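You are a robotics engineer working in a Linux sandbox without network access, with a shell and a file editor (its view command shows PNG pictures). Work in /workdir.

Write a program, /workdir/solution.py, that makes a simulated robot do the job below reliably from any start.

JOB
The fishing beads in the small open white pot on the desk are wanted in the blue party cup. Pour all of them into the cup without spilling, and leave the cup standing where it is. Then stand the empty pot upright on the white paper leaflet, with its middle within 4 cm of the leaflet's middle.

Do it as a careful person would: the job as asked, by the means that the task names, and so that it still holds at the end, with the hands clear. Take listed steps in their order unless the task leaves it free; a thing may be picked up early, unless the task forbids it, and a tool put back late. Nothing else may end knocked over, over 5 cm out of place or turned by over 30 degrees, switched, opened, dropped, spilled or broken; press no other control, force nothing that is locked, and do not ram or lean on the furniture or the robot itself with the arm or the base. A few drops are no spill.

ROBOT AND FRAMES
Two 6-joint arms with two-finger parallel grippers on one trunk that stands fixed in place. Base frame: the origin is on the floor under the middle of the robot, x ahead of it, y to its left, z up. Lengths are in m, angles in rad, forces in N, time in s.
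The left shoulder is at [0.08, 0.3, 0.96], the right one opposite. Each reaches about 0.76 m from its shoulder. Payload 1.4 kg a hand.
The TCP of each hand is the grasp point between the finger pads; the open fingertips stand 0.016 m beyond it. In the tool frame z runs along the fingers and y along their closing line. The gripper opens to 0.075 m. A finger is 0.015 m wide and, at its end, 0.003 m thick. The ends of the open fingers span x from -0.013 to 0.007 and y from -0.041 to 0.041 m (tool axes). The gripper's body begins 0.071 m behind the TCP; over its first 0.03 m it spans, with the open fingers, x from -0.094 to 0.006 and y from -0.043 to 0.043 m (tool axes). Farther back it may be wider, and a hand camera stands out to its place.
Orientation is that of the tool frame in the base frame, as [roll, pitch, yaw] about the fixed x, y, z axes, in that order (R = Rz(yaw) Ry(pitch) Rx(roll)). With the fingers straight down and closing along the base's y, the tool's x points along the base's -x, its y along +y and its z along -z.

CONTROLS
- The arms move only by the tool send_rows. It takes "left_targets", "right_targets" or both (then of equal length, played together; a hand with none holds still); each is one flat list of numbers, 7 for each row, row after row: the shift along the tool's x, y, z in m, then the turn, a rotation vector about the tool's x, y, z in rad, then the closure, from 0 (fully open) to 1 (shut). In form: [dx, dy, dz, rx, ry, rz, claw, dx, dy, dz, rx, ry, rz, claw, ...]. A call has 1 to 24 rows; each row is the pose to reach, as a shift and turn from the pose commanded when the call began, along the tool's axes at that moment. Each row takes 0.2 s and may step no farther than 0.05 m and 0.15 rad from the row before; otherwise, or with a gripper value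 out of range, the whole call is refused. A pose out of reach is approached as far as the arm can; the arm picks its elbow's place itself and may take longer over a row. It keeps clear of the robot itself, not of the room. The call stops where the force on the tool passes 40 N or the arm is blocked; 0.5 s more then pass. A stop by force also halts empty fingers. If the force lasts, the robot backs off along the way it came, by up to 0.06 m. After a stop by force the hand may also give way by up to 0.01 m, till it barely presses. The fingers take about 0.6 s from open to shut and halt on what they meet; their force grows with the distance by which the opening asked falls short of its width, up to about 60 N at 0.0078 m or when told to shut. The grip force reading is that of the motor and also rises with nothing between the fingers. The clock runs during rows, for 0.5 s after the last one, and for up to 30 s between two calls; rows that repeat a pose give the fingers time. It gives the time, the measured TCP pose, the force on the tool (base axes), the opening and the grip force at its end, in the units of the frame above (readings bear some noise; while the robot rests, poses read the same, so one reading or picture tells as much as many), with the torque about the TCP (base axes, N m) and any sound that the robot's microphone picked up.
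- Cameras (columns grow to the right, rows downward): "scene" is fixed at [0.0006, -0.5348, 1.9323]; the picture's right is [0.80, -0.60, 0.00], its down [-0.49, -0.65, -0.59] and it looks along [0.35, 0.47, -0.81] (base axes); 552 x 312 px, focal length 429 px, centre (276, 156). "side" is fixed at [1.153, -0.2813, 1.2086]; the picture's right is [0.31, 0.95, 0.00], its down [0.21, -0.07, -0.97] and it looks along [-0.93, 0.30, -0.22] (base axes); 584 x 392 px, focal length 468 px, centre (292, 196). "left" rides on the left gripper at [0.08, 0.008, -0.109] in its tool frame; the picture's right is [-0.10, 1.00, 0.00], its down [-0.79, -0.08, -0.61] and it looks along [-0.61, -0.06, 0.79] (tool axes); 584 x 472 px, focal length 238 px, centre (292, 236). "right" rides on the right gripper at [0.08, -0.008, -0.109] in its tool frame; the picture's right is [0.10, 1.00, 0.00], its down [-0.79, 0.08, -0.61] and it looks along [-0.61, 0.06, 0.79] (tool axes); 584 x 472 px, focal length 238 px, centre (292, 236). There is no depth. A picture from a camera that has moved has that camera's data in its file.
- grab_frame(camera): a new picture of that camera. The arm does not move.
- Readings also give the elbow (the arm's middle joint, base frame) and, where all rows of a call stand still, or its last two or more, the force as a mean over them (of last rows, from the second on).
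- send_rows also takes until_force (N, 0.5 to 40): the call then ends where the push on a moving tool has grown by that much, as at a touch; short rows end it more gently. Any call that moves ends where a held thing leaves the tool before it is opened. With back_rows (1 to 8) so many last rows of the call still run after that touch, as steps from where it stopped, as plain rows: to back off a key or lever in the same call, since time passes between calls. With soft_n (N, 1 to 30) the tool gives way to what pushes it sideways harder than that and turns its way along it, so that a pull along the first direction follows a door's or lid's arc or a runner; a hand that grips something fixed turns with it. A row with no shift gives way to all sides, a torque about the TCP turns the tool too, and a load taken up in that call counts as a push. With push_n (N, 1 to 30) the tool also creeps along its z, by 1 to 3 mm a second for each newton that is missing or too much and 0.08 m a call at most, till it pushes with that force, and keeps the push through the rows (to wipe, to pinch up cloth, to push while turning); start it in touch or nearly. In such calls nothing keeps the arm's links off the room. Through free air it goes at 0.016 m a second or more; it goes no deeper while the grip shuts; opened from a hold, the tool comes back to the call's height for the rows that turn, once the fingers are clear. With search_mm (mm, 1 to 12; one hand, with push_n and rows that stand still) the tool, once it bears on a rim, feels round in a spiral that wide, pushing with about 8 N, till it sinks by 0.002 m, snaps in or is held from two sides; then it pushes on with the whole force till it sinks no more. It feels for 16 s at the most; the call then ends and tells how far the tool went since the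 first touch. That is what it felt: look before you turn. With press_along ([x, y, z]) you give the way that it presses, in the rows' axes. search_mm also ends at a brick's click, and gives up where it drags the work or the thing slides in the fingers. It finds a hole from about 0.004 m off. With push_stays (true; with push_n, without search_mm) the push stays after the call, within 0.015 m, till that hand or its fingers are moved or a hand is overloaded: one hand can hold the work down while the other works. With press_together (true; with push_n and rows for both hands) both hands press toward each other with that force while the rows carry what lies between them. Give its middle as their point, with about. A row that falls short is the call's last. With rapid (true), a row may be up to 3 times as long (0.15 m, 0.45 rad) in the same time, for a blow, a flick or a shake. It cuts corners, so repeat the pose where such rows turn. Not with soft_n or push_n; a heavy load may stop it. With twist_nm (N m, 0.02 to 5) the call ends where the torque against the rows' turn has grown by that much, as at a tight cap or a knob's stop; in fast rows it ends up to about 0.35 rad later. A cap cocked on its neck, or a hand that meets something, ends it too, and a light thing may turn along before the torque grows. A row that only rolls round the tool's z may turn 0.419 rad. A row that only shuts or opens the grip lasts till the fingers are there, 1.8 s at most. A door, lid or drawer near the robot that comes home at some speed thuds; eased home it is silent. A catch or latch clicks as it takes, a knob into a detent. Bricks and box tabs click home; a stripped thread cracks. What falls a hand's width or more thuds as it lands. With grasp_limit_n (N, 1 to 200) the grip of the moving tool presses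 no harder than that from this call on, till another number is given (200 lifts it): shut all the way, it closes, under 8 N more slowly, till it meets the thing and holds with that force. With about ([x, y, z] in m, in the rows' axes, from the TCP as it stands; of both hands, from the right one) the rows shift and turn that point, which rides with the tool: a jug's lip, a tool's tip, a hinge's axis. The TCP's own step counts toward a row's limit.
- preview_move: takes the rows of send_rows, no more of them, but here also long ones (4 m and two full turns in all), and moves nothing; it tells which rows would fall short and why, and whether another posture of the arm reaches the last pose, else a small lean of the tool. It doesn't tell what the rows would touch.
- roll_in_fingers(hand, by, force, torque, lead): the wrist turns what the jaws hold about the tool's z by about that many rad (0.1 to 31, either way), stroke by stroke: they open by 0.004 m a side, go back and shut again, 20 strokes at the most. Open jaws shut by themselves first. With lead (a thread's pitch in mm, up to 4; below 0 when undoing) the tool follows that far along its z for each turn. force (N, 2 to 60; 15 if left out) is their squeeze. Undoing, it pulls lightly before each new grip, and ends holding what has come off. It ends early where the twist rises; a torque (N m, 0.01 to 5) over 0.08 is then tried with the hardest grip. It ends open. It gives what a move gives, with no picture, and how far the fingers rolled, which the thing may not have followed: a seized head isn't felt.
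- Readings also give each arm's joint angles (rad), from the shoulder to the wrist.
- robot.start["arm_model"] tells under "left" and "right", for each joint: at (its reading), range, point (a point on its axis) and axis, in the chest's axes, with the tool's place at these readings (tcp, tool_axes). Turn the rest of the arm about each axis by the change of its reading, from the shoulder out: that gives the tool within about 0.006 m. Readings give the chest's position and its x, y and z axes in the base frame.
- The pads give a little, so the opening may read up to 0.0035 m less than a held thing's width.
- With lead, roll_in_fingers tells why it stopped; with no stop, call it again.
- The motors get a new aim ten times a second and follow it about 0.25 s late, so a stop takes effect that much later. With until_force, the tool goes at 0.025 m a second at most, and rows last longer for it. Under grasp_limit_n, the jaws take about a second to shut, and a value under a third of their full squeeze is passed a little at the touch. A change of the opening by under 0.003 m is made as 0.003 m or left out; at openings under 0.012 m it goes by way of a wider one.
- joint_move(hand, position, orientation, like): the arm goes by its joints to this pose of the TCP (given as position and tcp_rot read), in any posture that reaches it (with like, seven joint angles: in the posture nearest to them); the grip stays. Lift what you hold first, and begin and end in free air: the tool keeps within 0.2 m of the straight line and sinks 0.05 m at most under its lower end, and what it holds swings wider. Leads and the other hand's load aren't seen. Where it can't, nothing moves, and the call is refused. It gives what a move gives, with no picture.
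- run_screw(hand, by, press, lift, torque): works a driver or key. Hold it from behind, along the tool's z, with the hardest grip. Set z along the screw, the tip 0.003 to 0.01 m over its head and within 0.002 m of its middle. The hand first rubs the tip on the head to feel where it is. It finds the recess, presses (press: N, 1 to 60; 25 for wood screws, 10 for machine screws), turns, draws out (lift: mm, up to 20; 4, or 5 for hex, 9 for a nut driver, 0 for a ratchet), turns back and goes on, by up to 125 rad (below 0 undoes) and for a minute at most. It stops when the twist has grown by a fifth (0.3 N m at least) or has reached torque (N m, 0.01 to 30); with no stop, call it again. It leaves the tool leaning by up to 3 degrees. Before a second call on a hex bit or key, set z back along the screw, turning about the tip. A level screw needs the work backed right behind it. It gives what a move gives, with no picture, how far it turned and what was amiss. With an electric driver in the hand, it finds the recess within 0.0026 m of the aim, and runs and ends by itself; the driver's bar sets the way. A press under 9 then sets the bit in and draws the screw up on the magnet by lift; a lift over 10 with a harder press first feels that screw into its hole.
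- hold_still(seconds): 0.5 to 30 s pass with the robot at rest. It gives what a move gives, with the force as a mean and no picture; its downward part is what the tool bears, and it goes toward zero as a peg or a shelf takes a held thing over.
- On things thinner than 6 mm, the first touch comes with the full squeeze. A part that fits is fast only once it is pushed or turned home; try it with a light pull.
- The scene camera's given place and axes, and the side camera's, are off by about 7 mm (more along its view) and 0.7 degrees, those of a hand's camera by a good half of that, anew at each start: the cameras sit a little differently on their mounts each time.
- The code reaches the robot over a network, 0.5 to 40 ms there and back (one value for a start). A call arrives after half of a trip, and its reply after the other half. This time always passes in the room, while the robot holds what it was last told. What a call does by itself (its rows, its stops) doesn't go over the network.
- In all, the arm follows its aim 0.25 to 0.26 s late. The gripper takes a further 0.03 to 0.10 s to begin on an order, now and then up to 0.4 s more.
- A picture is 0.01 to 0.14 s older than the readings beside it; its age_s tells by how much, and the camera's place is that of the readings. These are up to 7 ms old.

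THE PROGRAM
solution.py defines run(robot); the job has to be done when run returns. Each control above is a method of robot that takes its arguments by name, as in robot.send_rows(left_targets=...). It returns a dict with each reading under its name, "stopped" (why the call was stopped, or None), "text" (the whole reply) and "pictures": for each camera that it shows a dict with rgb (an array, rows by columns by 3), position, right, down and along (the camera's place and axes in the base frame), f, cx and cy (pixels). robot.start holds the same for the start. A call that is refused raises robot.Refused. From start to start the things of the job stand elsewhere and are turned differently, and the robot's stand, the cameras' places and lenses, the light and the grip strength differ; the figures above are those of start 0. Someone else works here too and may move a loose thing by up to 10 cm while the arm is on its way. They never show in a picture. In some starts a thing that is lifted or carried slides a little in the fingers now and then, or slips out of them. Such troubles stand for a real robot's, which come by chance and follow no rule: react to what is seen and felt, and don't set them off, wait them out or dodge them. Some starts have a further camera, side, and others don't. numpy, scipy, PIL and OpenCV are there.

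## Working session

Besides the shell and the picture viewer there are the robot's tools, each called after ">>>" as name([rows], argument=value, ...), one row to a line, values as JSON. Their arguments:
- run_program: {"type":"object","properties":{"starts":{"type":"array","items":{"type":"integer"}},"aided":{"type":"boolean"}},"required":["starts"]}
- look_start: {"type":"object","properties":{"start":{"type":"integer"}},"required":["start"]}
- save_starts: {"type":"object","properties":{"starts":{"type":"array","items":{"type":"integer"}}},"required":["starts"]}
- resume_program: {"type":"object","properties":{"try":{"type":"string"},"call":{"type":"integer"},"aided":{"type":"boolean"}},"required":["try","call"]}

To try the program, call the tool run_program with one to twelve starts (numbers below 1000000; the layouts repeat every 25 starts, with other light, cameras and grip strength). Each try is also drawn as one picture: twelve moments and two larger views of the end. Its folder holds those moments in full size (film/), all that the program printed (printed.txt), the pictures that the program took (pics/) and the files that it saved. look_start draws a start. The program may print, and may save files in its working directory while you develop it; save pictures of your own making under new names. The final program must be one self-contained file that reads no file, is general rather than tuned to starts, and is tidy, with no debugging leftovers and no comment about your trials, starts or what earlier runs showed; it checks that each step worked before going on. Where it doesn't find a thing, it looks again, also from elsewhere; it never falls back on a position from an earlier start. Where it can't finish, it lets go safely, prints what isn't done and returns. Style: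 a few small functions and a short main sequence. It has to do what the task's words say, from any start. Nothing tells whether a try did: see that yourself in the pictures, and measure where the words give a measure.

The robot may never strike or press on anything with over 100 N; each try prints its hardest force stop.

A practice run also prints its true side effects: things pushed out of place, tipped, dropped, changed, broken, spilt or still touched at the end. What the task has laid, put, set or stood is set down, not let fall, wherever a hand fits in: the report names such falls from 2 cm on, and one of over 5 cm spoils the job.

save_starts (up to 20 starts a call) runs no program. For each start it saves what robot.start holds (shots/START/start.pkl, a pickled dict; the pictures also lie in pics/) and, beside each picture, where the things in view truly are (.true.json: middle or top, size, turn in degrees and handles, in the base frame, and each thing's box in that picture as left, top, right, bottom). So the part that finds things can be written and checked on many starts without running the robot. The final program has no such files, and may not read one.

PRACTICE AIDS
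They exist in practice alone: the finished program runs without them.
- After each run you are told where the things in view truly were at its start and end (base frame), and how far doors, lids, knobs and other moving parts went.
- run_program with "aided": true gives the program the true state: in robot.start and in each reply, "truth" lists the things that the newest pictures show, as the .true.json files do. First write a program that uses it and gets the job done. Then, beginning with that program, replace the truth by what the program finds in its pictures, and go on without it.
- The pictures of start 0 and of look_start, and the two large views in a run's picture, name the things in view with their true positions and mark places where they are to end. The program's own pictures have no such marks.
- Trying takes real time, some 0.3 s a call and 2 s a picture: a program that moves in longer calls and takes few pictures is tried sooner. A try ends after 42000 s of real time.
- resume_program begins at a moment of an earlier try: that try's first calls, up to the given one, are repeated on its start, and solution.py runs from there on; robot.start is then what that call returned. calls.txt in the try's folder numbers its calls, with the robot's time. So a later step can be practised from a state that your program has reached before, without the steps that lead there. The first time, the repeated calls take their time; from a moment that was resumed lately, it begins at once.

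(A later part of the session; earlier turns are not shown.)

View /workdir/dev/m0.png

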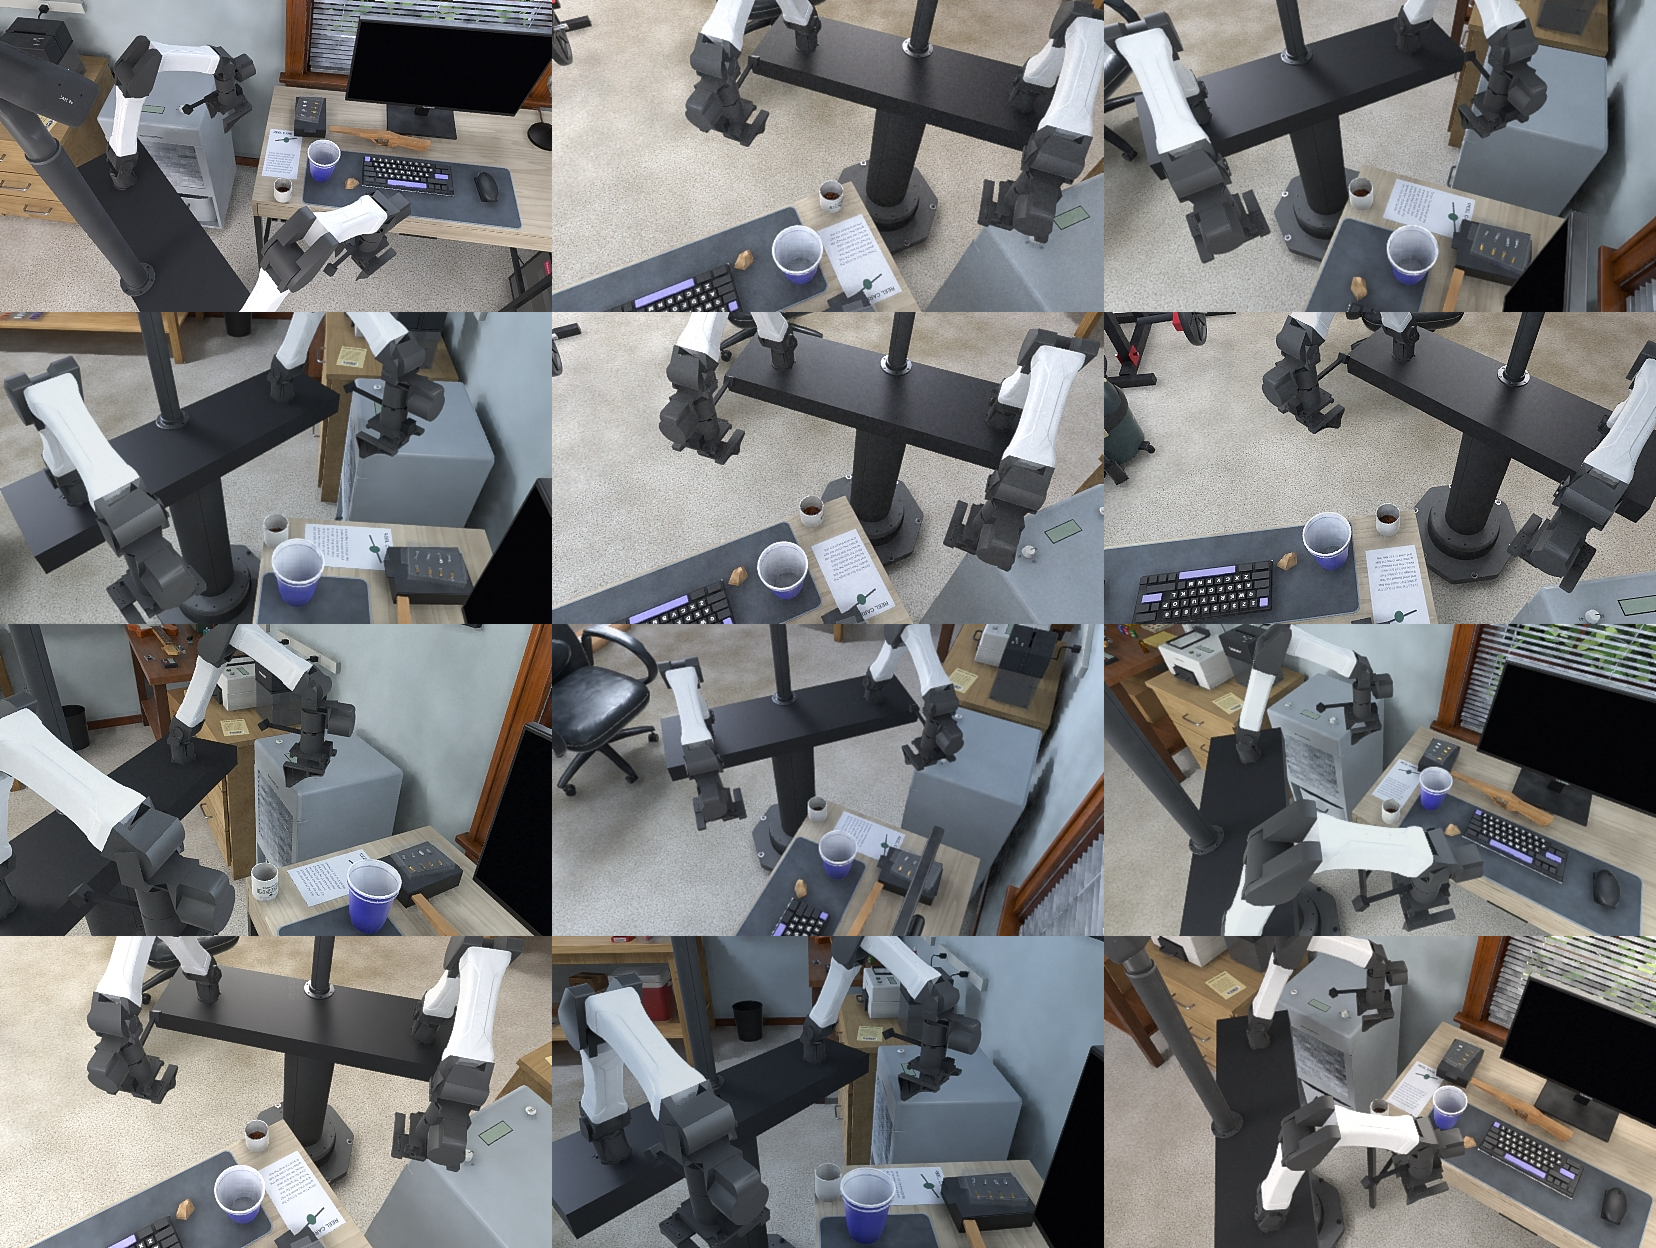

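View /workdir/dev/m1.png

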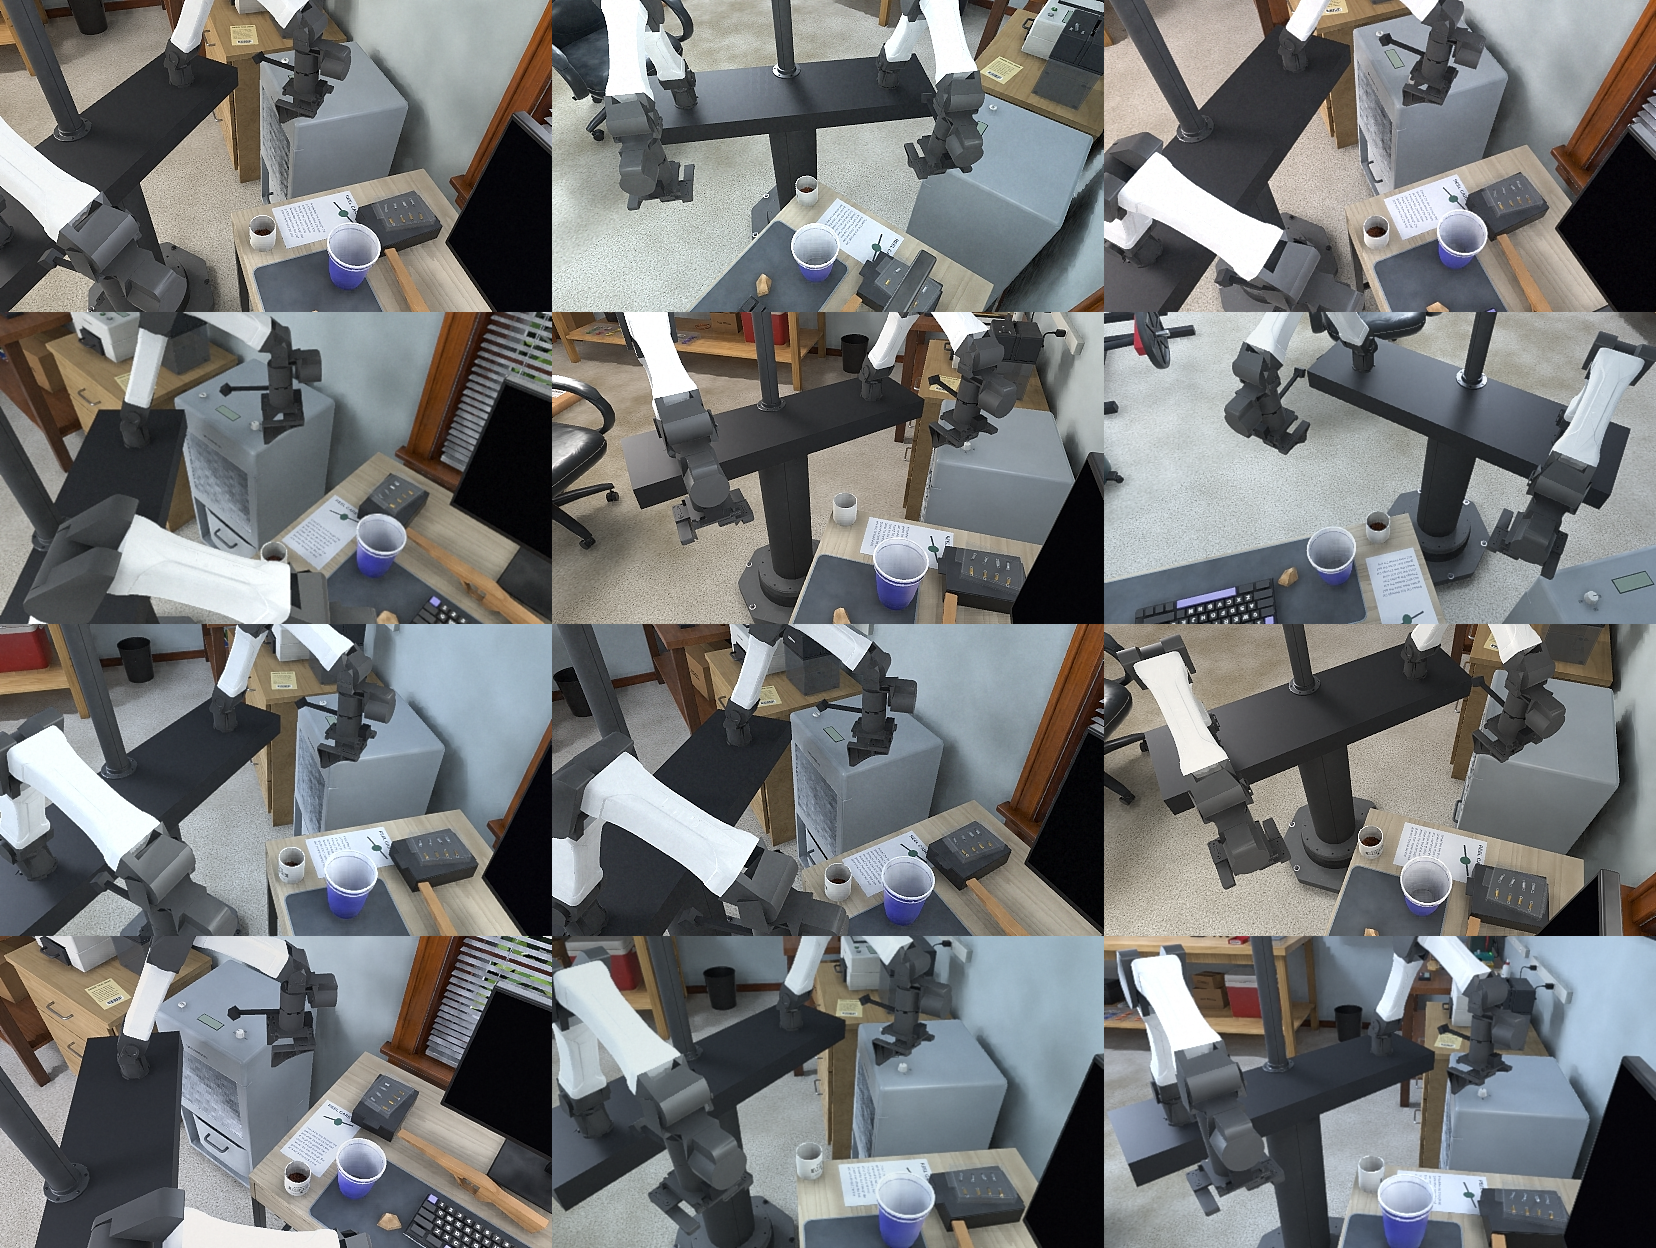

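```bash
cd /workdir; python3 -c "
from PIL import Image
import json
W=Image.new('RGB',(1600,1200))
for j in range(24):
    im=Image.open(f'shots/{j}/pics/000_scene.png')
    t=[t for t in json.load(open(f'shots/{j}/pics/000_scene.true.json'))['things'] if t['name']=='bead pot']
    if not t: continue
    b=t[0]['box'];cx=(b[0]+b[2])//2;cy=(b[1]+b[3])//2
    W.paste(im.crop((cx-26,cy-30,cx+26,cy+30)).resize((260,300),Image.BICUBIC),(266*(j%6),300*(j//6)))
W.save('dev/m0.png')
W=Image.new('RGB',(584*3,472*3))
for j in range(3):
  for k,c in enumerate(['left','right','side']):
    W.paste(Image.open(f'shots/{j*5+3}/pics/000_{c}.png'),(584*k,472*j))
W.save('dev/m1.png')
"
```

```text
(no output)
```

View /workdir/dev/m0.png

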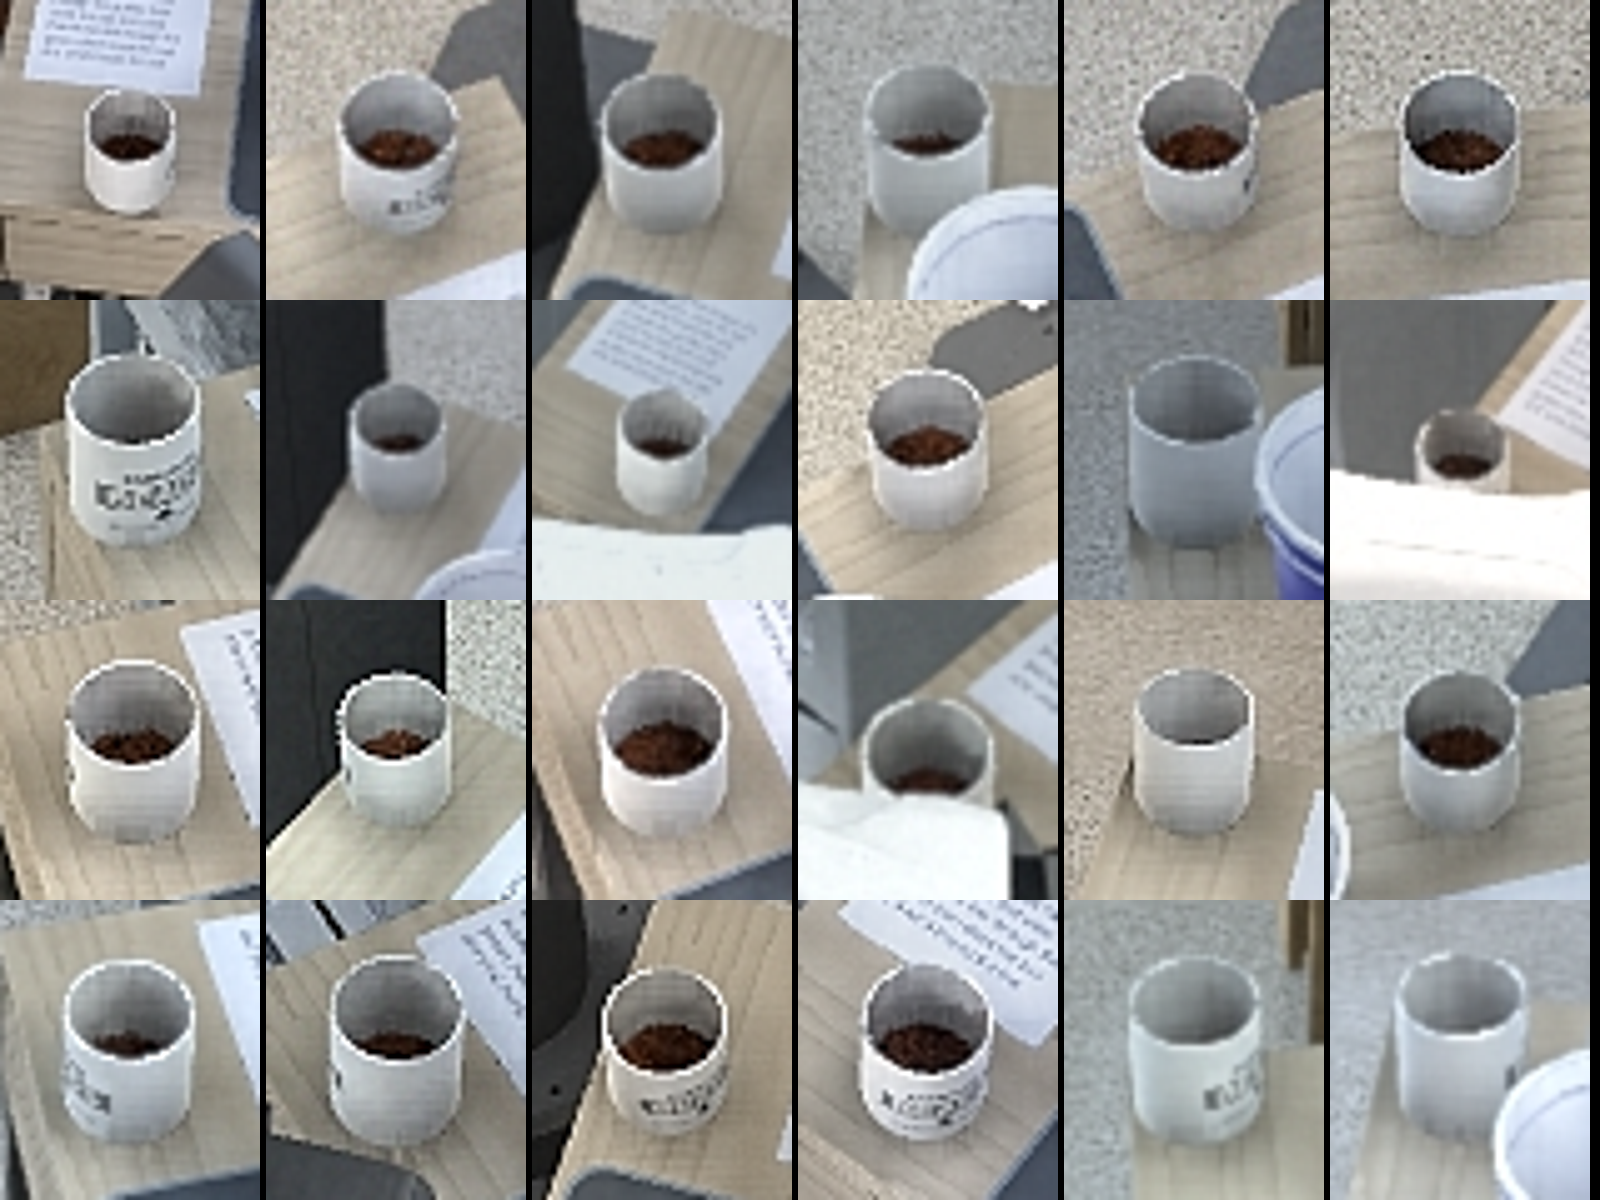

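View /workdir/dev/m1.png

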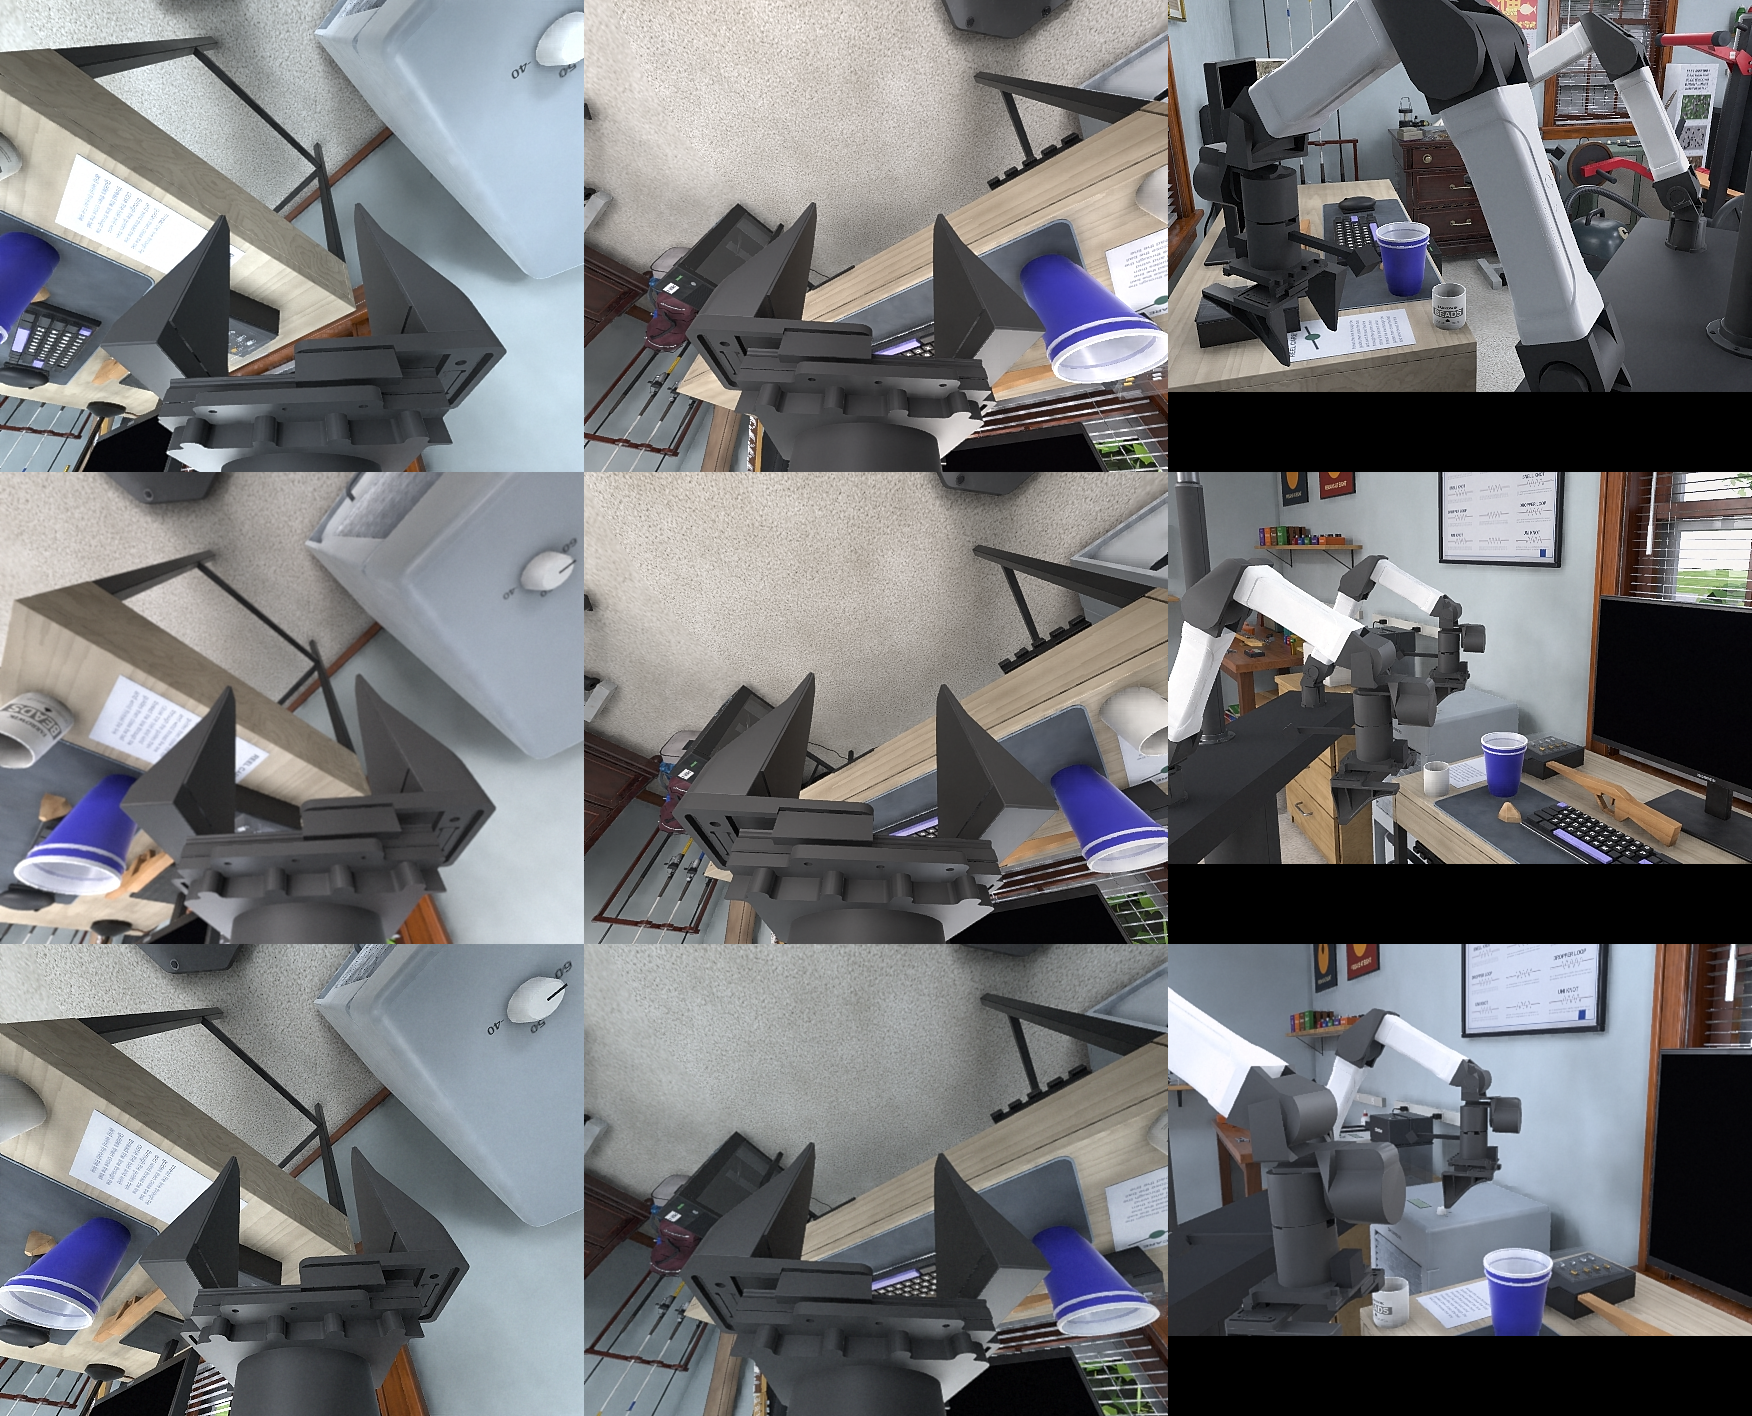

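```bash
cd /workdir; cat > dev/kin.py <<'E'
import pickle,numpy as np,json,glob
from scipy.spatial.transform import Rotation as Rot
def rv(v): return Rot.from_rotvec(v).as_matrix()
class Arm:
    def __init__(s,start,side):
        m=start['arm_model'][side]
        s.idx=[i for i,a in enumerate(m['axis']) if np.linalg.norm(a)>.5]
        s.at=np.array(m['at'])[s.idx]; s.rng=np.array(m['range'])[s.idx]
        s.pt=np.array(m['point'])[s.idx]+start['chest position']
        s.ax=np.array(m['axis'])[s.idx]; s.ax/=np.linalg.norm(s.ax,axis=1)[:,None]
        s.tcp=np.array(m['tcp'])+start['chest position']; s.R=np.array(m['tool_axes']).T
    def fk(s,q):
        R=np.eye(3);t=np.zeros(3);P=[];A=[]
        for p,a,d in zip(s.pt,s.ax,q-s.at):
            P.append(R@p+t);A.append(R@a)
            r=rv(a*d); t=t+R@(p-r@p); R=R@r
        return R@s.tcp+t,R@s.R,np.array(P),np.array(A)
    def ik(s,p,R,q):
        q=q.copy()
        for i in range(60):
            pp,RR,P,A=s.fk(q)
            e=np.r_[p-pp,.2*Rot.from_matrix(R@RR.T).as_rotvec()]
            if np.linalg.norm(e)<2e-4:break
            J=np.c_[np.cross(A,pp-P),.2*A].T
            d=J.T@np.linalg.solve(J@J.T+1e-4*np.eye(6),e)
            q=np.clip(q+d*min(1,.4/np.abs(d).max()),s.rng[:,0],s.rng[:,1])
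        return q,np.linalg.norm(e)
def truth(i):
    T={}
    for f in glob.glob(f'/workdir/shots/{i}/pics/*.true.json'):
        for t in json.load(open(f))['things']: T[t['name']]=t
    return T
def load(i): return pickle.load(open(f'/workdir/shots/{i}/start.pkl','rb'))
def grasp_R(psi,th):
    u=np.array([np.cos(psi),np.sin(psi),0]);a=np.array([0,0,1.])
    z=np.cos(th)*u-np.sin(th)*a;x=np.sin(th)*u+np.cos(th)*a
    return np.c_[x,np.cross(z,x),z]
E
cat > dev/feas.py <<'E'
from kin import *
np.set_printoptions(precision=2,suppress=True,linewidth=150)
D=np.pi/180
A=Arm(load(0),'left')
print(A.rng)
for name,h in (('bead pot',.795),('reel leaflet',.795)):
  for i in (0,1,3,5,12,22):
    c=np.array(truth(i)[name]['centre']);c[2]=h
    for th in (50,):
      ok=[]
      for psi in range(-150,100,10):
        best=None
        for q7 in (-1.5,1.5):
            q0=A.at.copy();q0[5]=q7;q0[0]=.5
            q,e=A.ik(c,grasp_R(psi*D,th*D),q0)
            if e<1e-3: ok.append((psi,round(float(np.min(np.r_[q-A.rng[:,0],A.rng[:,1]-q])),2)));break
      print(name,i,c,th,ok)
# desk frame
for i in range(25):
    T=truth(i);l=np.array(T['reel leaflet']['centre'][:2]);M=np.array([[1,-1],[1,1]])/2**.5
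    print(i,M@(T['bead pot']['centre'][:2]-l)*100,M@(T['blue party cup']['centre'][:2]-l)*100, np.hypot(*(np.array(T['blue party cup']['centre'][:2])-[.06,.3])).round(3))
E
cd dev; python3 feas.py
```

```text
[[-2.58  3.02]
 [-1.54  2.06]
 [ 0.03  3.05]
 [-1.54  1.54]
 [ 0.03  3.11]
 [-2.06  2.06]]
bead pot 0 [0.44 0.02 0.8 ] 50 [(-130, 0.17), (-120, 0.48), (-110, 0.51), (-100, 0.28), (-90, 0.04), (20, 0.11), (30, 0.34), (40, 0.57), (50, 0.4), (60, 0.06)]
bead pot 1 [ 0.46 -0.06  0.8 ] 50 [(-120, 0.2), (-110, 0.33), (-100, 0.1), (20, 0.18), (30, 0.42)]
bead pot 3 [0.38 0.   0.8 ] 50 [(-140, 0.24), (-130, 0.49), (-120, 0.63), (-110, 0.4), (-100, 0.17), (10, 0.04), (20, 0.28), (30, 0.51), (40, 0.62), (50, 0.37), (60, 0.1)]
bead pot 5 [ 0.5  -0.03  0.8 ] 50 [(-110, 0.45), (-100, 0.21), (20, 0.06), (30, 0.3), (40, 0.22)]
bead pot 12 [ 0.49 -0.    0.8 ] 50 [(-110, 0.5), (-100, 0.27), (-90, 0.03), (20, 0.04), (30, 0.27), (40, 0.5)]
bead pot 22 [ 0.43 -0.04  0.8 ] 50 [(-130, 0.2), (-120, 0.56), (-110, 0.34), (-100, 0.11), (10, 0.0), (20, 0.23), (30, 0.47), (40, 0.39)]
reel leaflet 0 [0.54 0.15 0.8 ] 50 [(-100, 0.35), (-90, 0.47), (-80, 0.24), (-70, 0.0), (40, 0.1), (50, 0.33), (60, 0.55), (70, 0.18)]
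reel leaflet 1 [0.58 0.05 0.8 ] 50 [(-90, 0.21), (30, 0.03), (40, 0.27)]
reel leaflet 3 [0.51 0.12 0.8 ] 50 [(-110, 0.31), (-100, 0.59), (-90, 0.37), (-80, 0.13), (30, 0.0), (40, 0.24), (50, 0.47), (60, 0.48), (70, 0.13)]
reel leaflet 5 [0.61 0.08 0.8 ] 50 [(-80, 0.07), (40, 0.15)]
reel leaflet 12 [0.58 0.12 0.8 ] 50 [(-90, 0.38), (-80, 0.15), (40, 0.13), (50, 0.36)]
reel leaflet 22 [0.58 0.05 0.8 ] 50 [(-90, 0.21), (30, 0.03), (40, 0.27)]
0 [  2.05 -16.48] [13.36 -7.14] 0.601
1 [ -0.28 -15.56] [12.59 -2.69] 0.689
2 [  2.9  -16.33] [16.4  -0.71] 0.635
3 [ -0.64 -16.62] [ 12.94 -11.24] 0.579
4 [  2.62 -16.9 ] [13.93 -3.46] 0.652
5 [ -0.28 -15.7 ] [13.22 -9.26] 0.692
6 [ -1.56 -16.97] [13.58 -0.99] 0.669
7 [ -0.71 -16.55] [13.44 -3.25] 0.648
8 [  4.38 -14.71] [13.08 -3.04] 0.611
9 [  1.48 -16.76] [12.16 -3.39] 0.635
10 [  1.41 -16.55] [12.52 -9.83] 0.577
11 [ -4.31 -16.05] [13.79 -6.43] 0.644
12 [  2.47 -14.5 ] [15.7  -0.42] 0.691
13 [ -1.2  -16.48] [13.44 -2.55] 0.601
14 [  3.18 -15.34] [13.44 -0.99] 0.653
15 [ -1.77 -16.48] [13.44 -0.99] 0.653
16 [ -3.82 -15.84] [14.99 -0.85] 0.669
17 [  1.34 -15.63] [12.94 -8.27] 0.642
18 [  3.32 -15.63] [13.72 -6.79] 0.606
19 [  1.27 -14.85] [12.16 -5.94] 0.629
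20 [  3.39 -15.84] [12.73 -1.7 ] 0.645
21 [  2.76 -14.64] [13.01 -7.21] 0.586
22 [ -4.6  -16.48] [13.58 -0.99] 0.702
23 [ -0.42 -15.41] [13.93 -7.28] 0.644
24 [ -0.78 -15.34] [13.22 -4.03] 0.595
```

```bash
cd /workdir/dev; cat > feas2.py <<'E'
from kin import *
np.set_printoptions(precision=2,suppress=True,linewidth=150)
D=np.pi/180
A=Arm(load(0),'left')
for th in (35,40,45,50,55,60,70):
  out=[]
  for r in np.arange(.56,.68,.01):
    c=np.array([.06+r,.3,.795]);best=(-1,)
    for psi in range(-90,-20,2):
        for q7 in (-1.5,1.5):
            q0=A.at.copy();q0[5]=q7
            q,e=A.ik(c,grasp_R(psi*D,th*D),q0)
            m=round(float(np.min(np.r_[q-A.rng[:,0],A.rng[:,1]-q])),2)
            if e<1e-3 and m>best[0]: best=(m,psi,q)
    if best[0]<0:break
    out.append((round(float(r),2),)+best[:2]);last=best
  print(th,out,last[2])
E
python3 feas2.py
```

```text
35 [(0.56, 0.44, -72), (0.57, 0.38, -70), (0.58, 0.31, -68), (0.59, 0.24, -66), (0.6, 0.17, -64), (0.61, 0.1, -62), (0.62, 0.04, -60)] [-0.25  1.52  0.5   0.76  0.66  2.02]
40 [(0.56, 0.44, -72), (0.57, 0.37, -70), (0.58, 0.31, -68), (0.59, 0.25, -66), (0.6, 0.19, -64), (0.61, 0.13, -62), (0.62, 0.07, -60), (0.63, 0.01, -58)] [-0.24  1.61  0.24  0.92  0.76  2.05]
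45 [(0.56, 0.42, -72), (0.57, 0.37, -70), (0.58, 0.31, -68), (0.59, 0.25, -66), (0.6, 0.2, -64), (0.61, 0.09, -60), (0.62, 0.04, -58)] [-0.23  1.47  0.47  0.88  0.84  2.02]
50 [(0.56, 0.4, -72), (0.57, 0.36, -70), (0.58, 0.3, -68), (0.59, 0.21, -66), (0.6, 0.15, -62), (0.61, 0.1, -60), (0.62, 0.01, -56)] [-0.21  1.43  0.51  0.9   0.93  2.05]
55 [(0.56, 0.38, -72), (0.57, 0.34, -70), (0.58, 0.25, -66), (0.59, 0.2, -64), (0.6, 0.15, -62), (0.61, 0.06, -58)] [-0.2   1.45  0.41  1.04  1.    2.  ]
60 [(0.56, 0.34, -70), (0.57, 0.29, -68), (0.58, 0.24, -66), (0.59, 0.16, -62), (0.6, 0.11, -60), (0.61, 0.02, -56)] [-0.18  1.46  0.35  1.11  1.09  2.04]
70 [(0.56, 0.3, -70), (0.57, 0.22, -66), (0.58, 0.14, -62), (0.59, 0.06, -58)] [-0.15  1.45  0.3   1.25  1.25  2.  ]
```

```bash
cd /workdir; cat > solution.py <<'E'
import numpy as np, pickle
from scipy.spatial.transform import Rotation as Rot
D=np.pi/180
np.set_printoptions(precision=4,suppress=True,linewidth=150)
def grasp_R(psi,th):
    u=np.array([np.cos(psi),np.sin(psi),0]);a=np.array([0,0,1.])
    z=np.cos(th)*u-np.sin(th)*a;x=np.sin(th)*u+np.cos(th)*a
    return np.c_[x,np.cross(z,x),z]
class Hand:
    def __init__(s,robot,side):
        s.robot=robot;s.side=side;s.last=robot.start;s.claw=0.;s.log=[]
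    def pose(s):
        return np.array(s.last[s.side+'_position']),Rot.from_euler('xyz',s.last[s.side+'_tcp_rot']).as_matrix()
    def go(s,p,R,step=.03,turn=.1,**kw):
        p0,R0=s.pose()
        d=R0.T@(p-p0);w=Rot.from_matrix(R0.T@R).as_rotvec()
        n=int(min(24,max(1,np.ceil(max(np.linalg.norm(d)/step,np.linalg.norm(w)/turn)))))
        rows=[v for k in range(1,n+1) for v in (*(d*k/n),*(w*k/n),s.claw)]
        s.last=s.robot.send_rows(**{s.side+'_targets':[float(v) for v in rows]},**kw)
        p1,R1=s.pose()
        print(s.side,'err',(p1-p)*1000,Rot.from_matrix(R1@R.T).as_rotvec()/D,s.last['stopped'],s.last[s.side+'_joint angles'],s.last[s.side+'_contact_force'],list(s.last.get('pictures',{})))
def run(robot):
    T={t['name']:t for t in robot.start['truth']}
    pot=np.array(T['bead pot']['centre'])
    L=Hand(robot,'left');Rh=Hand(robot,'right')
    log=[]
    def snap(*cams):
        for c in cams:
            r=robot.grab_frame(camera=c);log.append((c,r))
    p,R=L.pose();L.go(p+[0,0,.12],R)
    print(L.last['text'])
    G=grasp_R(-112*D,50*D)
    for h in (.2,.2,.12,.07):
        L.go(pot+[0,0,h],G);snap('left')
    print(log[-1][1]['text'])
    snap('scene','side','right')
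    pickle.dump(log,open('log.pkl','wb'))
E
```

```text
(no output)
```

>>> run_program(starts=[3], aided=true)

```text
start 3: the program ran to its end; ended at 7 s after 12 calls; force stops 0; side effects: none; picture: runs/003_start3/film.png
truly, at the start (base frame, m): bead pot middle [0.384, 0.004, 0.79], turned -154.0 degrees; blue party cup middle [0.518, -0.054, 0.822], turned -64.0 degrees; reel leaflet middle [0.506, 0.117, 0.761], turned -45.0 degrees; humidity dial middle [0.324, 0.468, 0.798], turned to 0.0 degrees (shut 0.0, open 180.0); tan stone middle [0.603, -0.117, 0.778], turned -25.0 degrees; silver swivel middle [0.67, 0.206, 0.812], turned -42.0 degrees; clear swivel box lid middle [0.669, 0.182, 0.827], turned to -0.0 degrees (shut 0.0, open 110.0); clear swivel box middle [0.672, 0.184, 0.816], turned -51.0 degrees; control key middle [0.649, -0.147, 0.783], slid to -0.0 (shut 0.0, open 0.003); black reel case lid middle [0.668, 0.17, 0.805], turned to -0.0 degrees (shut 0.0, open 110.0); alt key middle [0.674, -0.172, 0.783], slid to -0.0 (shut 0.0, open 0.003); black reel case middle [0.67, 0.172, 0.781], turned -41.0 degrees; left shift key middle [0.665, -0.132, 0.783], slid to -0.0 (shut 0.0, open 0.003); z key middle [0.687, -0.154, 0.783], slid to -0.0 (shut 0.0, open 0.003); x key middle [0.701, -0.168, 0.783], slid to -0.0 (shut 0.0, open 0.003); caps key middle [0.677, -0.116, 0.783], slid to -0.0 (shut 0.0, open 0.003)
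truly, at the end (base frame, m): bead pot middle [0.384, 0.004, 0.79], turned -154.0 degrees; blue party cup middle [0.518, -0.054, 0.822], turned -64.0 degrees; reel leaflet middle [0.506, 0.117, 0.761], turned -45.0 degrees; silver swivel middle [0.635, 0.175, 0.813], turned -66.0 degrees; alt key middle [0.674, -0.172, 0.783], slid to -0.0 (shut 0.0, open 0.003); caps key middle [0.677, -0.116, 0.783], slid to -0.0 (shut 0.0, open 0.003); tab key middle [0.689, -0.1, 0.783], slid to -0.0 (shut 0.0, open 0.003); black reel case lid middle [0.668, 0.17, 0.805], turned to -0.0 degrees (shut 0.0, open 110.0); clear swivel box lid middle [0.669, 0.182, 0.827], turned to -0.0 degrees (shut 0.0, open 110.0); escape key middle [0.702, -0.084, 0.783], slid to -0.0 (shut 0.0, open 0.003); clear swivel box middle [0.672, 0.184, 0.816], turned -51.0 degrees; black reel case middle [0.67, 0.172, 0.781], turned -41.0 degrees; x key middle [0.701, -0.168, 0.783], slid to -0.0 (shut 0.0, open 0.003); silver swivel middle [0.67, 0.206, 0.812], turned -42.0 degrees; c key middle [0.715, -0.182, 0.783], slid to -0.0 (shut 0.0, open 0.003); space key middle [0.732, -0.23, 0.783], slid to -0.0 (shut 0.0, open 0.003)
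truly, parts that move: humidity dial turns from 0 (shut) to 180 (open) degrees: 0 at the start, 0 to 0 on the way, 0 at the end; clear swivel box lid turns from 0 (shut) to 110 (open) degrees: -0 at the start, -0 to -0 on the way, -0 at the end; control key slides from 0 (shut) to 3 (open) mm: -0 at the start, -0 to -0 on the way, -0 at the end; black reel case lid turns from 0 (shut) to 110 (open) degrees: -0 at the start, -0 to -0 on the way, -0 at the end; alt key slides from 0 (shut) to 3 (open) mm: -0 at the start, -0 to -0 on the way, -0 at the end; left shift key slides from 0 (shut) to 3 (open) mm: -0 at the start, -0 to -0 on the way, -0 at the end; z key slides from 0 (shut) to 3 (open) mm: -0 at the start, -0 to -0 on the way, -0 at the end; x key slides from 0 (shut) to 3 (open) mm: -0 at the start, -0 to -0 on the way, -0 at the end
left err [-1.1 -0.5 -3.3] [ 0.0028  0.2292 -0.1719] None [0.007, 0.445, 0.0, 1.182, 1.534, 1.576, -0.007] [-6.1, 0.0, -4.5] []
clock: 1.6
left_position: [0.3932, 0.299, 1.0054]
left_tcp_rot: [3.136, -0.017, 3.128]
left_contact_force: [-6.1, 0.0, -4.5]
left_moment: [0.01, -0.07, -0.05]
left_opening: 0.0751
left_gripper_force: 0.0
left_joint angles: [0.007, 0.445, 0.0, 1.182, 1.534, 1.576, -0.007]
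left_elbow: [0.1941, 0.2991, 1.198]
right_position: [0.3972, -0.2971, 0.8842]
right_tcp_rot: [3.135, 0.0, -3.131]
right_contact_force: [0.8, -0.2, 0.6]
right_moment: [-0.02, -0.02, -0.01]
right_opening: 0.0751
right_gripper_force: 0.1
right_joint angles: [0.005, 0.468, 0.0, 1.63, 1.044, 1.564, -0.005]
right_elbow: [0.1991, -0.299, 1.1959]
left joints allow a turn about the tool's z of: [2.094, -2.094]
chest position: [0.0002, -0.0, 0.9599]
chest axes: [[1.0, 0.0, 0.0], [0.0, 1.0, 0.0], [0.0, 0.0, 1.0]]
left err [  9.2 295.5  15.5] [ 23.1671 -34.2316 -66.0348] None [0.005, 0.445, 0.0, 1.182, 1.532, 1.576, -0.007] [-4.0, 1.1, -1.2] []
left err [ 10.  292.6  14.7] [ 23.4589 -34.2363 -65.0205] None [0.01, 0.443, 0.0, 1.185, 1.527, 1.574, 0.014] [0.2, -0.1, -1.1] []
left err [  8.1 270.7  90.7] [ 22.4024 -32.8867 -60.1277] None [0.044, 0.452, 0.0, 1.192, 1.529, 1.539, 0.131] [0.2, 1.2, 1.7] []
left err [ 2.9 -0.8  2.9] [-0.2316  0.0183  0.0455] None [0.412, 0.712, 0.0, 1.616, 0.785, 0.869, 1.611] [5.2, -0.6, 0.4] []
taken
```

```bash
cd /workdir; ls runs/003_start3 runs/003_start3/pics; cat runs/003_start3/calls.txt | cut -c1-200; cat > dev/mont.py <<'E'
import sys
from PIL import Image
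def mont(files,out,cols=3,scale=1.0):
    ims=[Image.open(f).convert('RGB') if isinstance(f,str) else Image.fromarray(f) for f in files]
    if scale!=1: ims=[i.resize((int(i.width*scale),int(i.height*scale)),Image.LANCZOS) for i in ims]
    w=max(i.width for i in ims);h=max(i.height for i in ims)
    W=Image.new('RGB',(w*min(cols,len(ims)),h*((len(ims)+cols-1)//cols)))
    for k,i in enumerate(ims): W.paste(i,(w*(k%cols),h*(k//cols)))
    W.save(out)
if __name__=='__main__':
    mont(sys.argv[3:],'/workdir/dev/m0.png',int(sys.argv[1]),float(sys.argv[2]))
E
python3 dev/mont.py 2 1 $(ls runs/003_start3/pics/*.png | tail -4)
```

```text
runs/003_start3:
calls.txt
film
film.png
log.pkl
pics
printed.txt
solution.py

runs/003_start3/pics:
000_left.json
000_left.png
000_right.json
000_right.png
000_scene.json
000_scene.png
000_side.json
000_side.png
003_left.json
003_left.png
005_left.json
005_left.png
007_left.json
007_left.png
010_left.json
010_left.png
011_scene.json
011_scene.png
012_side.json
012_side.png
013_right.json
013_right.png
1 1.6 s send_rows
2 2.3 s send_rows
3 2.3 s grab_frame
4 3.0 s send_rows
5 3.0 s grab_frame
6 4.0 s send_rows
7 4.0 s grab_frame
8 7.1 s send_rows
9 7.1 s grab_frame
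10 7.1 s grab_frame
11 7.1 s grab_frame
12 7.1 s grab_frame
```

View /workdir/dev/m0.png

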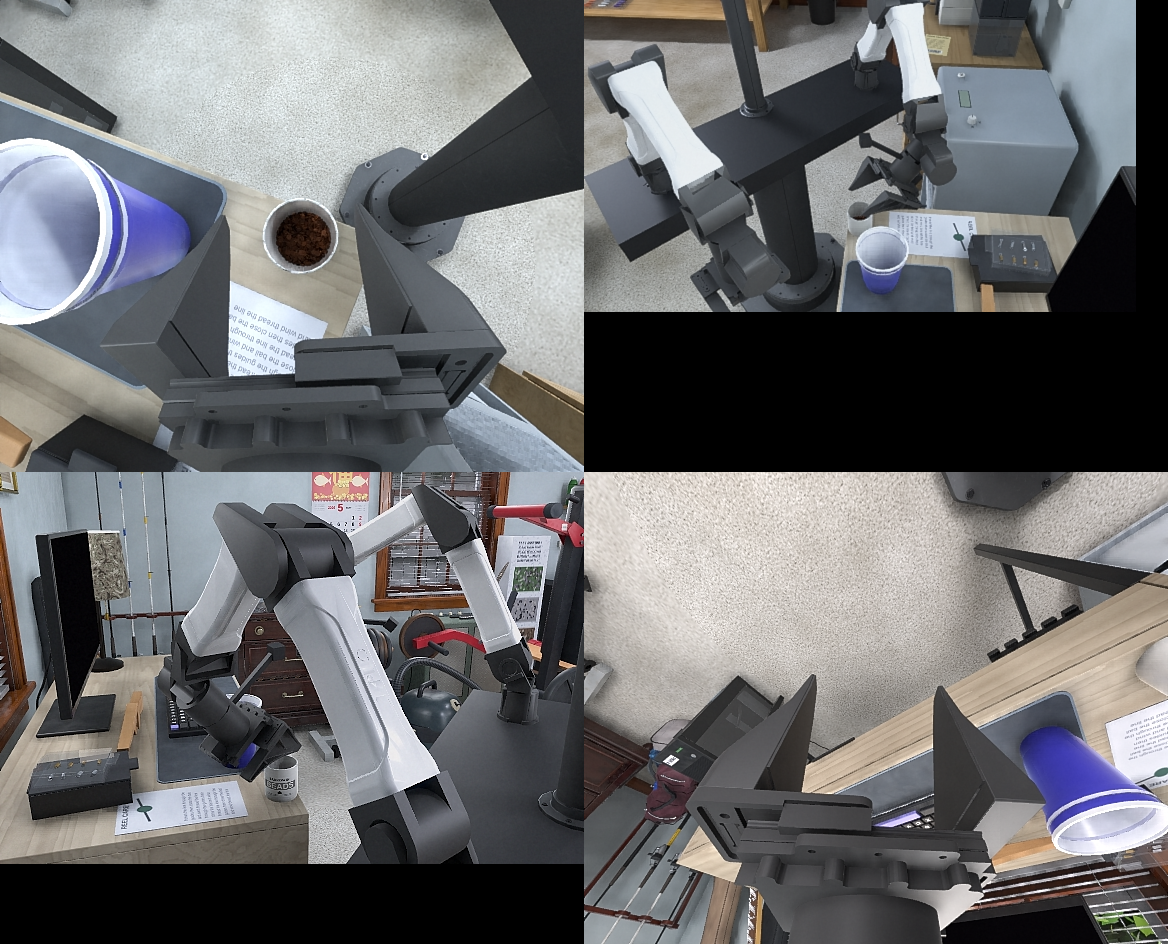

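```bash
cd /workdir/dev; cat > feas3.py <<'E'
from kin import *
np.set_printoptions(precision=2,suppress=True,linewidth=170)
D=np.pi/180
A=Arm(load(0),'left')
Z=np.array([0,0,1.])
def pose(C,tau,psi,delta,th):
    P=rv(Z*psi)@rv([0,tau,0])
    R=P@rv(-Z*delta)@grasp_R(0,th)
    h=np.interp(tau/D,[0,40,60,90,140],[.08,.055,.04,.025,.025])
    back=np.interp(tau/D,[0,40,60,140],[.0,.015,.015,.0])
    lip=C+h*Z-back*rv(Z*psi)[:,0]
    return lip-P@[.028,0,.028],R
import sys
for r in (.58,.70,.74):
  C=np.array([.06+r,.3,.881])
  for delta in (-30,-45,-60,-75):
    print('r',r,'delta',delta,end=': ')
    for tau in (0,20,40,50,60,80,100,120,135):
        best=(-1,0)
        for psi in range(-200,-30,10):
            p,R=pose(C,tau*D,psi*D,delta*D,50*D)
            q,e=A.ik(p,R,np.array([0,1,1,0,1.2,1.3]))
            m=float(np.min(np.r_[q-A.rng[:,0],A.rng[:,1]-q]))
            if e<1e-3 and m>best[0]: best=(m,psi)
        print(f'{tau}:{best[0]:.2f}@{best[1]}',end='  ')
    print()
E
time python3 feas3.py
```

```text
r 0.58 delta -30: 0:0.12@-90  20:0.12@-90  40:0.25@-90  50:0.26@-90  60:0.48@-110  80:1.10@-140  100:1.31@-160  120:0.79@-190  135:0.25@-200  
r 0.58 delta -45: 0:0.06@-100  20:0.13@-100  40:0.38@-110  50:0.59@-120  60:0.79@-130  80:1.15@-150  100:1.11@-160  120:0.65@-190  135:0.10@-190  
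r 0.58 delta -60: 0:-1.00@0  20:0.22@-120  40:0.48@-130  50:0.68@-140  60:0.86@-150  80:1.04@-160  100:0.90@-170  120:0.42@-190  135:-1.00@0  
r 0.58 delta -75: 0:0.04@-130  20:0.30@-140  40:0.53@-150  50:0.72@-160  60:0.77@-170  80:0.80@-170  100:0.65@-170  120:0.12@-180  135:-1.00@0  
r 0.7 delta -30: 0:-1.00@0  20:-1.00@0  40:-1.00@0  50:-1.00@0  60:-1.00@0  80:-1.00@0  100:0.43@-140  120:1.04@-140  135:0.67@-190  
r 0.7 delta -45: 0:-1.00@0  20:-1.00@0  40:-1.00@0  50:-1.00@0  60:-1.00@0  80:-1.00@0  100:0.88@-130  120:0.93@-170  135:0.62@-190  
r 0.7 delta -60: 0:-1.00@0  20:-1.00@0  40:-1.00@0  50:-1.00@0  60:-1.00@0  80:0.64@-120  100:0.99@-140  120:0.78@-170  135:0.46@-180  
r 0.7 delta -75: 0:-1.00@0  20:-1.00@0  40:-1.00@0  50:0.01@-110  60:0.24@-120  80:0.62@-140  100:0.81@-150  120:0.58@-160  135:0.31@-160  
r 0.74 delta -30: 0:-1.00@0  20:-1.00@0  40:-1.00@0  50:-1.00@0  60:-1.00@0  80:-1.00@0  100:-1.00@0  120:0.73@-150  135:0.76@-170  
r 0.74 delta -45: 0:-1.00@0  20:-1.00@0  40:-1.00@0  50:-1.00@0  60:-1.00@0  80:-1.00@0  100:-1.00@0  120:0.85@-140  135:0.67@-170  
r 0.74 delta -60: 0:-1.00@0  20:-1.00@0  40:-1.00@0  50:-1.00@0  60:-1.00@0  80:-1.00@0  100:0.63@-120  120:0.80@-130  135:0.57@-160  
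r 0.74 delta -75: 0:-1.00@0  20:-1.00@0  40:-1.00@0  50:-1.00@0  60:-1.00@0  80:0.48@-120  100:0.79@-120  120:0.66@-140  135:0.44@-140  
real	0m18.301s
user	0m18.028s
sys	0m0.118s
```

```bash
cd /workdir/dev; cat >> kin.py <<'E'
def proj(pic,X):
    d=np.asarray(X,float)-pic['position']
    z=d@pic['along']
    return np.stack([pic['cx']+pic['f']*(d@pic['right'])/z,pic['cy']+pic['f']*(d@pic['down'])/z],-1)
def circ(c,r,n=72):
    t=np.linspace(0,2*np.pi,n,endpoint=False)
    return np.asarray(c)+r*np.c_[np.cos(t),np.sin(t),0*t]
def draw(im,pts,col=(255,0,0),s=1):
    import cv2
    for p in pts:
        if np.all(np.abs(p)<5000): cv2.circle(im,tuple(int(round(v)) for v in (p+.5)*s-.5),1,col,-1)
E
cat > e1.py <<'E'
from kin import *
import cv2
from mont import mont
log=pickle.load(open('../runs/003_start3/log.pkl','rb'))
T=truth(3);out=[]
for c,r in (log[3],log[4]):
    pic=r['pictures'][c];im=cv2.resize(pic['rgb'],None,fx=1.5,fy=1.5,interpolation=cv2.INTER_CUBIC)
    print(r.keys() if c=='left' else '',[ (t['name'],t.get('box')) for t in r['truth'] if 'box' in t])
    p=np.array(T['bead pot']['centre']);k=np.array(T['blue party cup']['centre'])
    for X in (circ(p+[0,0,.03],.028),circ(p-[0,0,.03],.028),circ(k+[0,0,.059],.046),circ(k-[0,0,.059],.029)): draw(im,proj(pic,X),s=1.5)
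    out.append(im)
mont(out,'m0.png')
E
python3 e1.py
```

```text
dict_keys(['stopped', 'text', 'taken', 'truth', 'pictures']) []
 []
```

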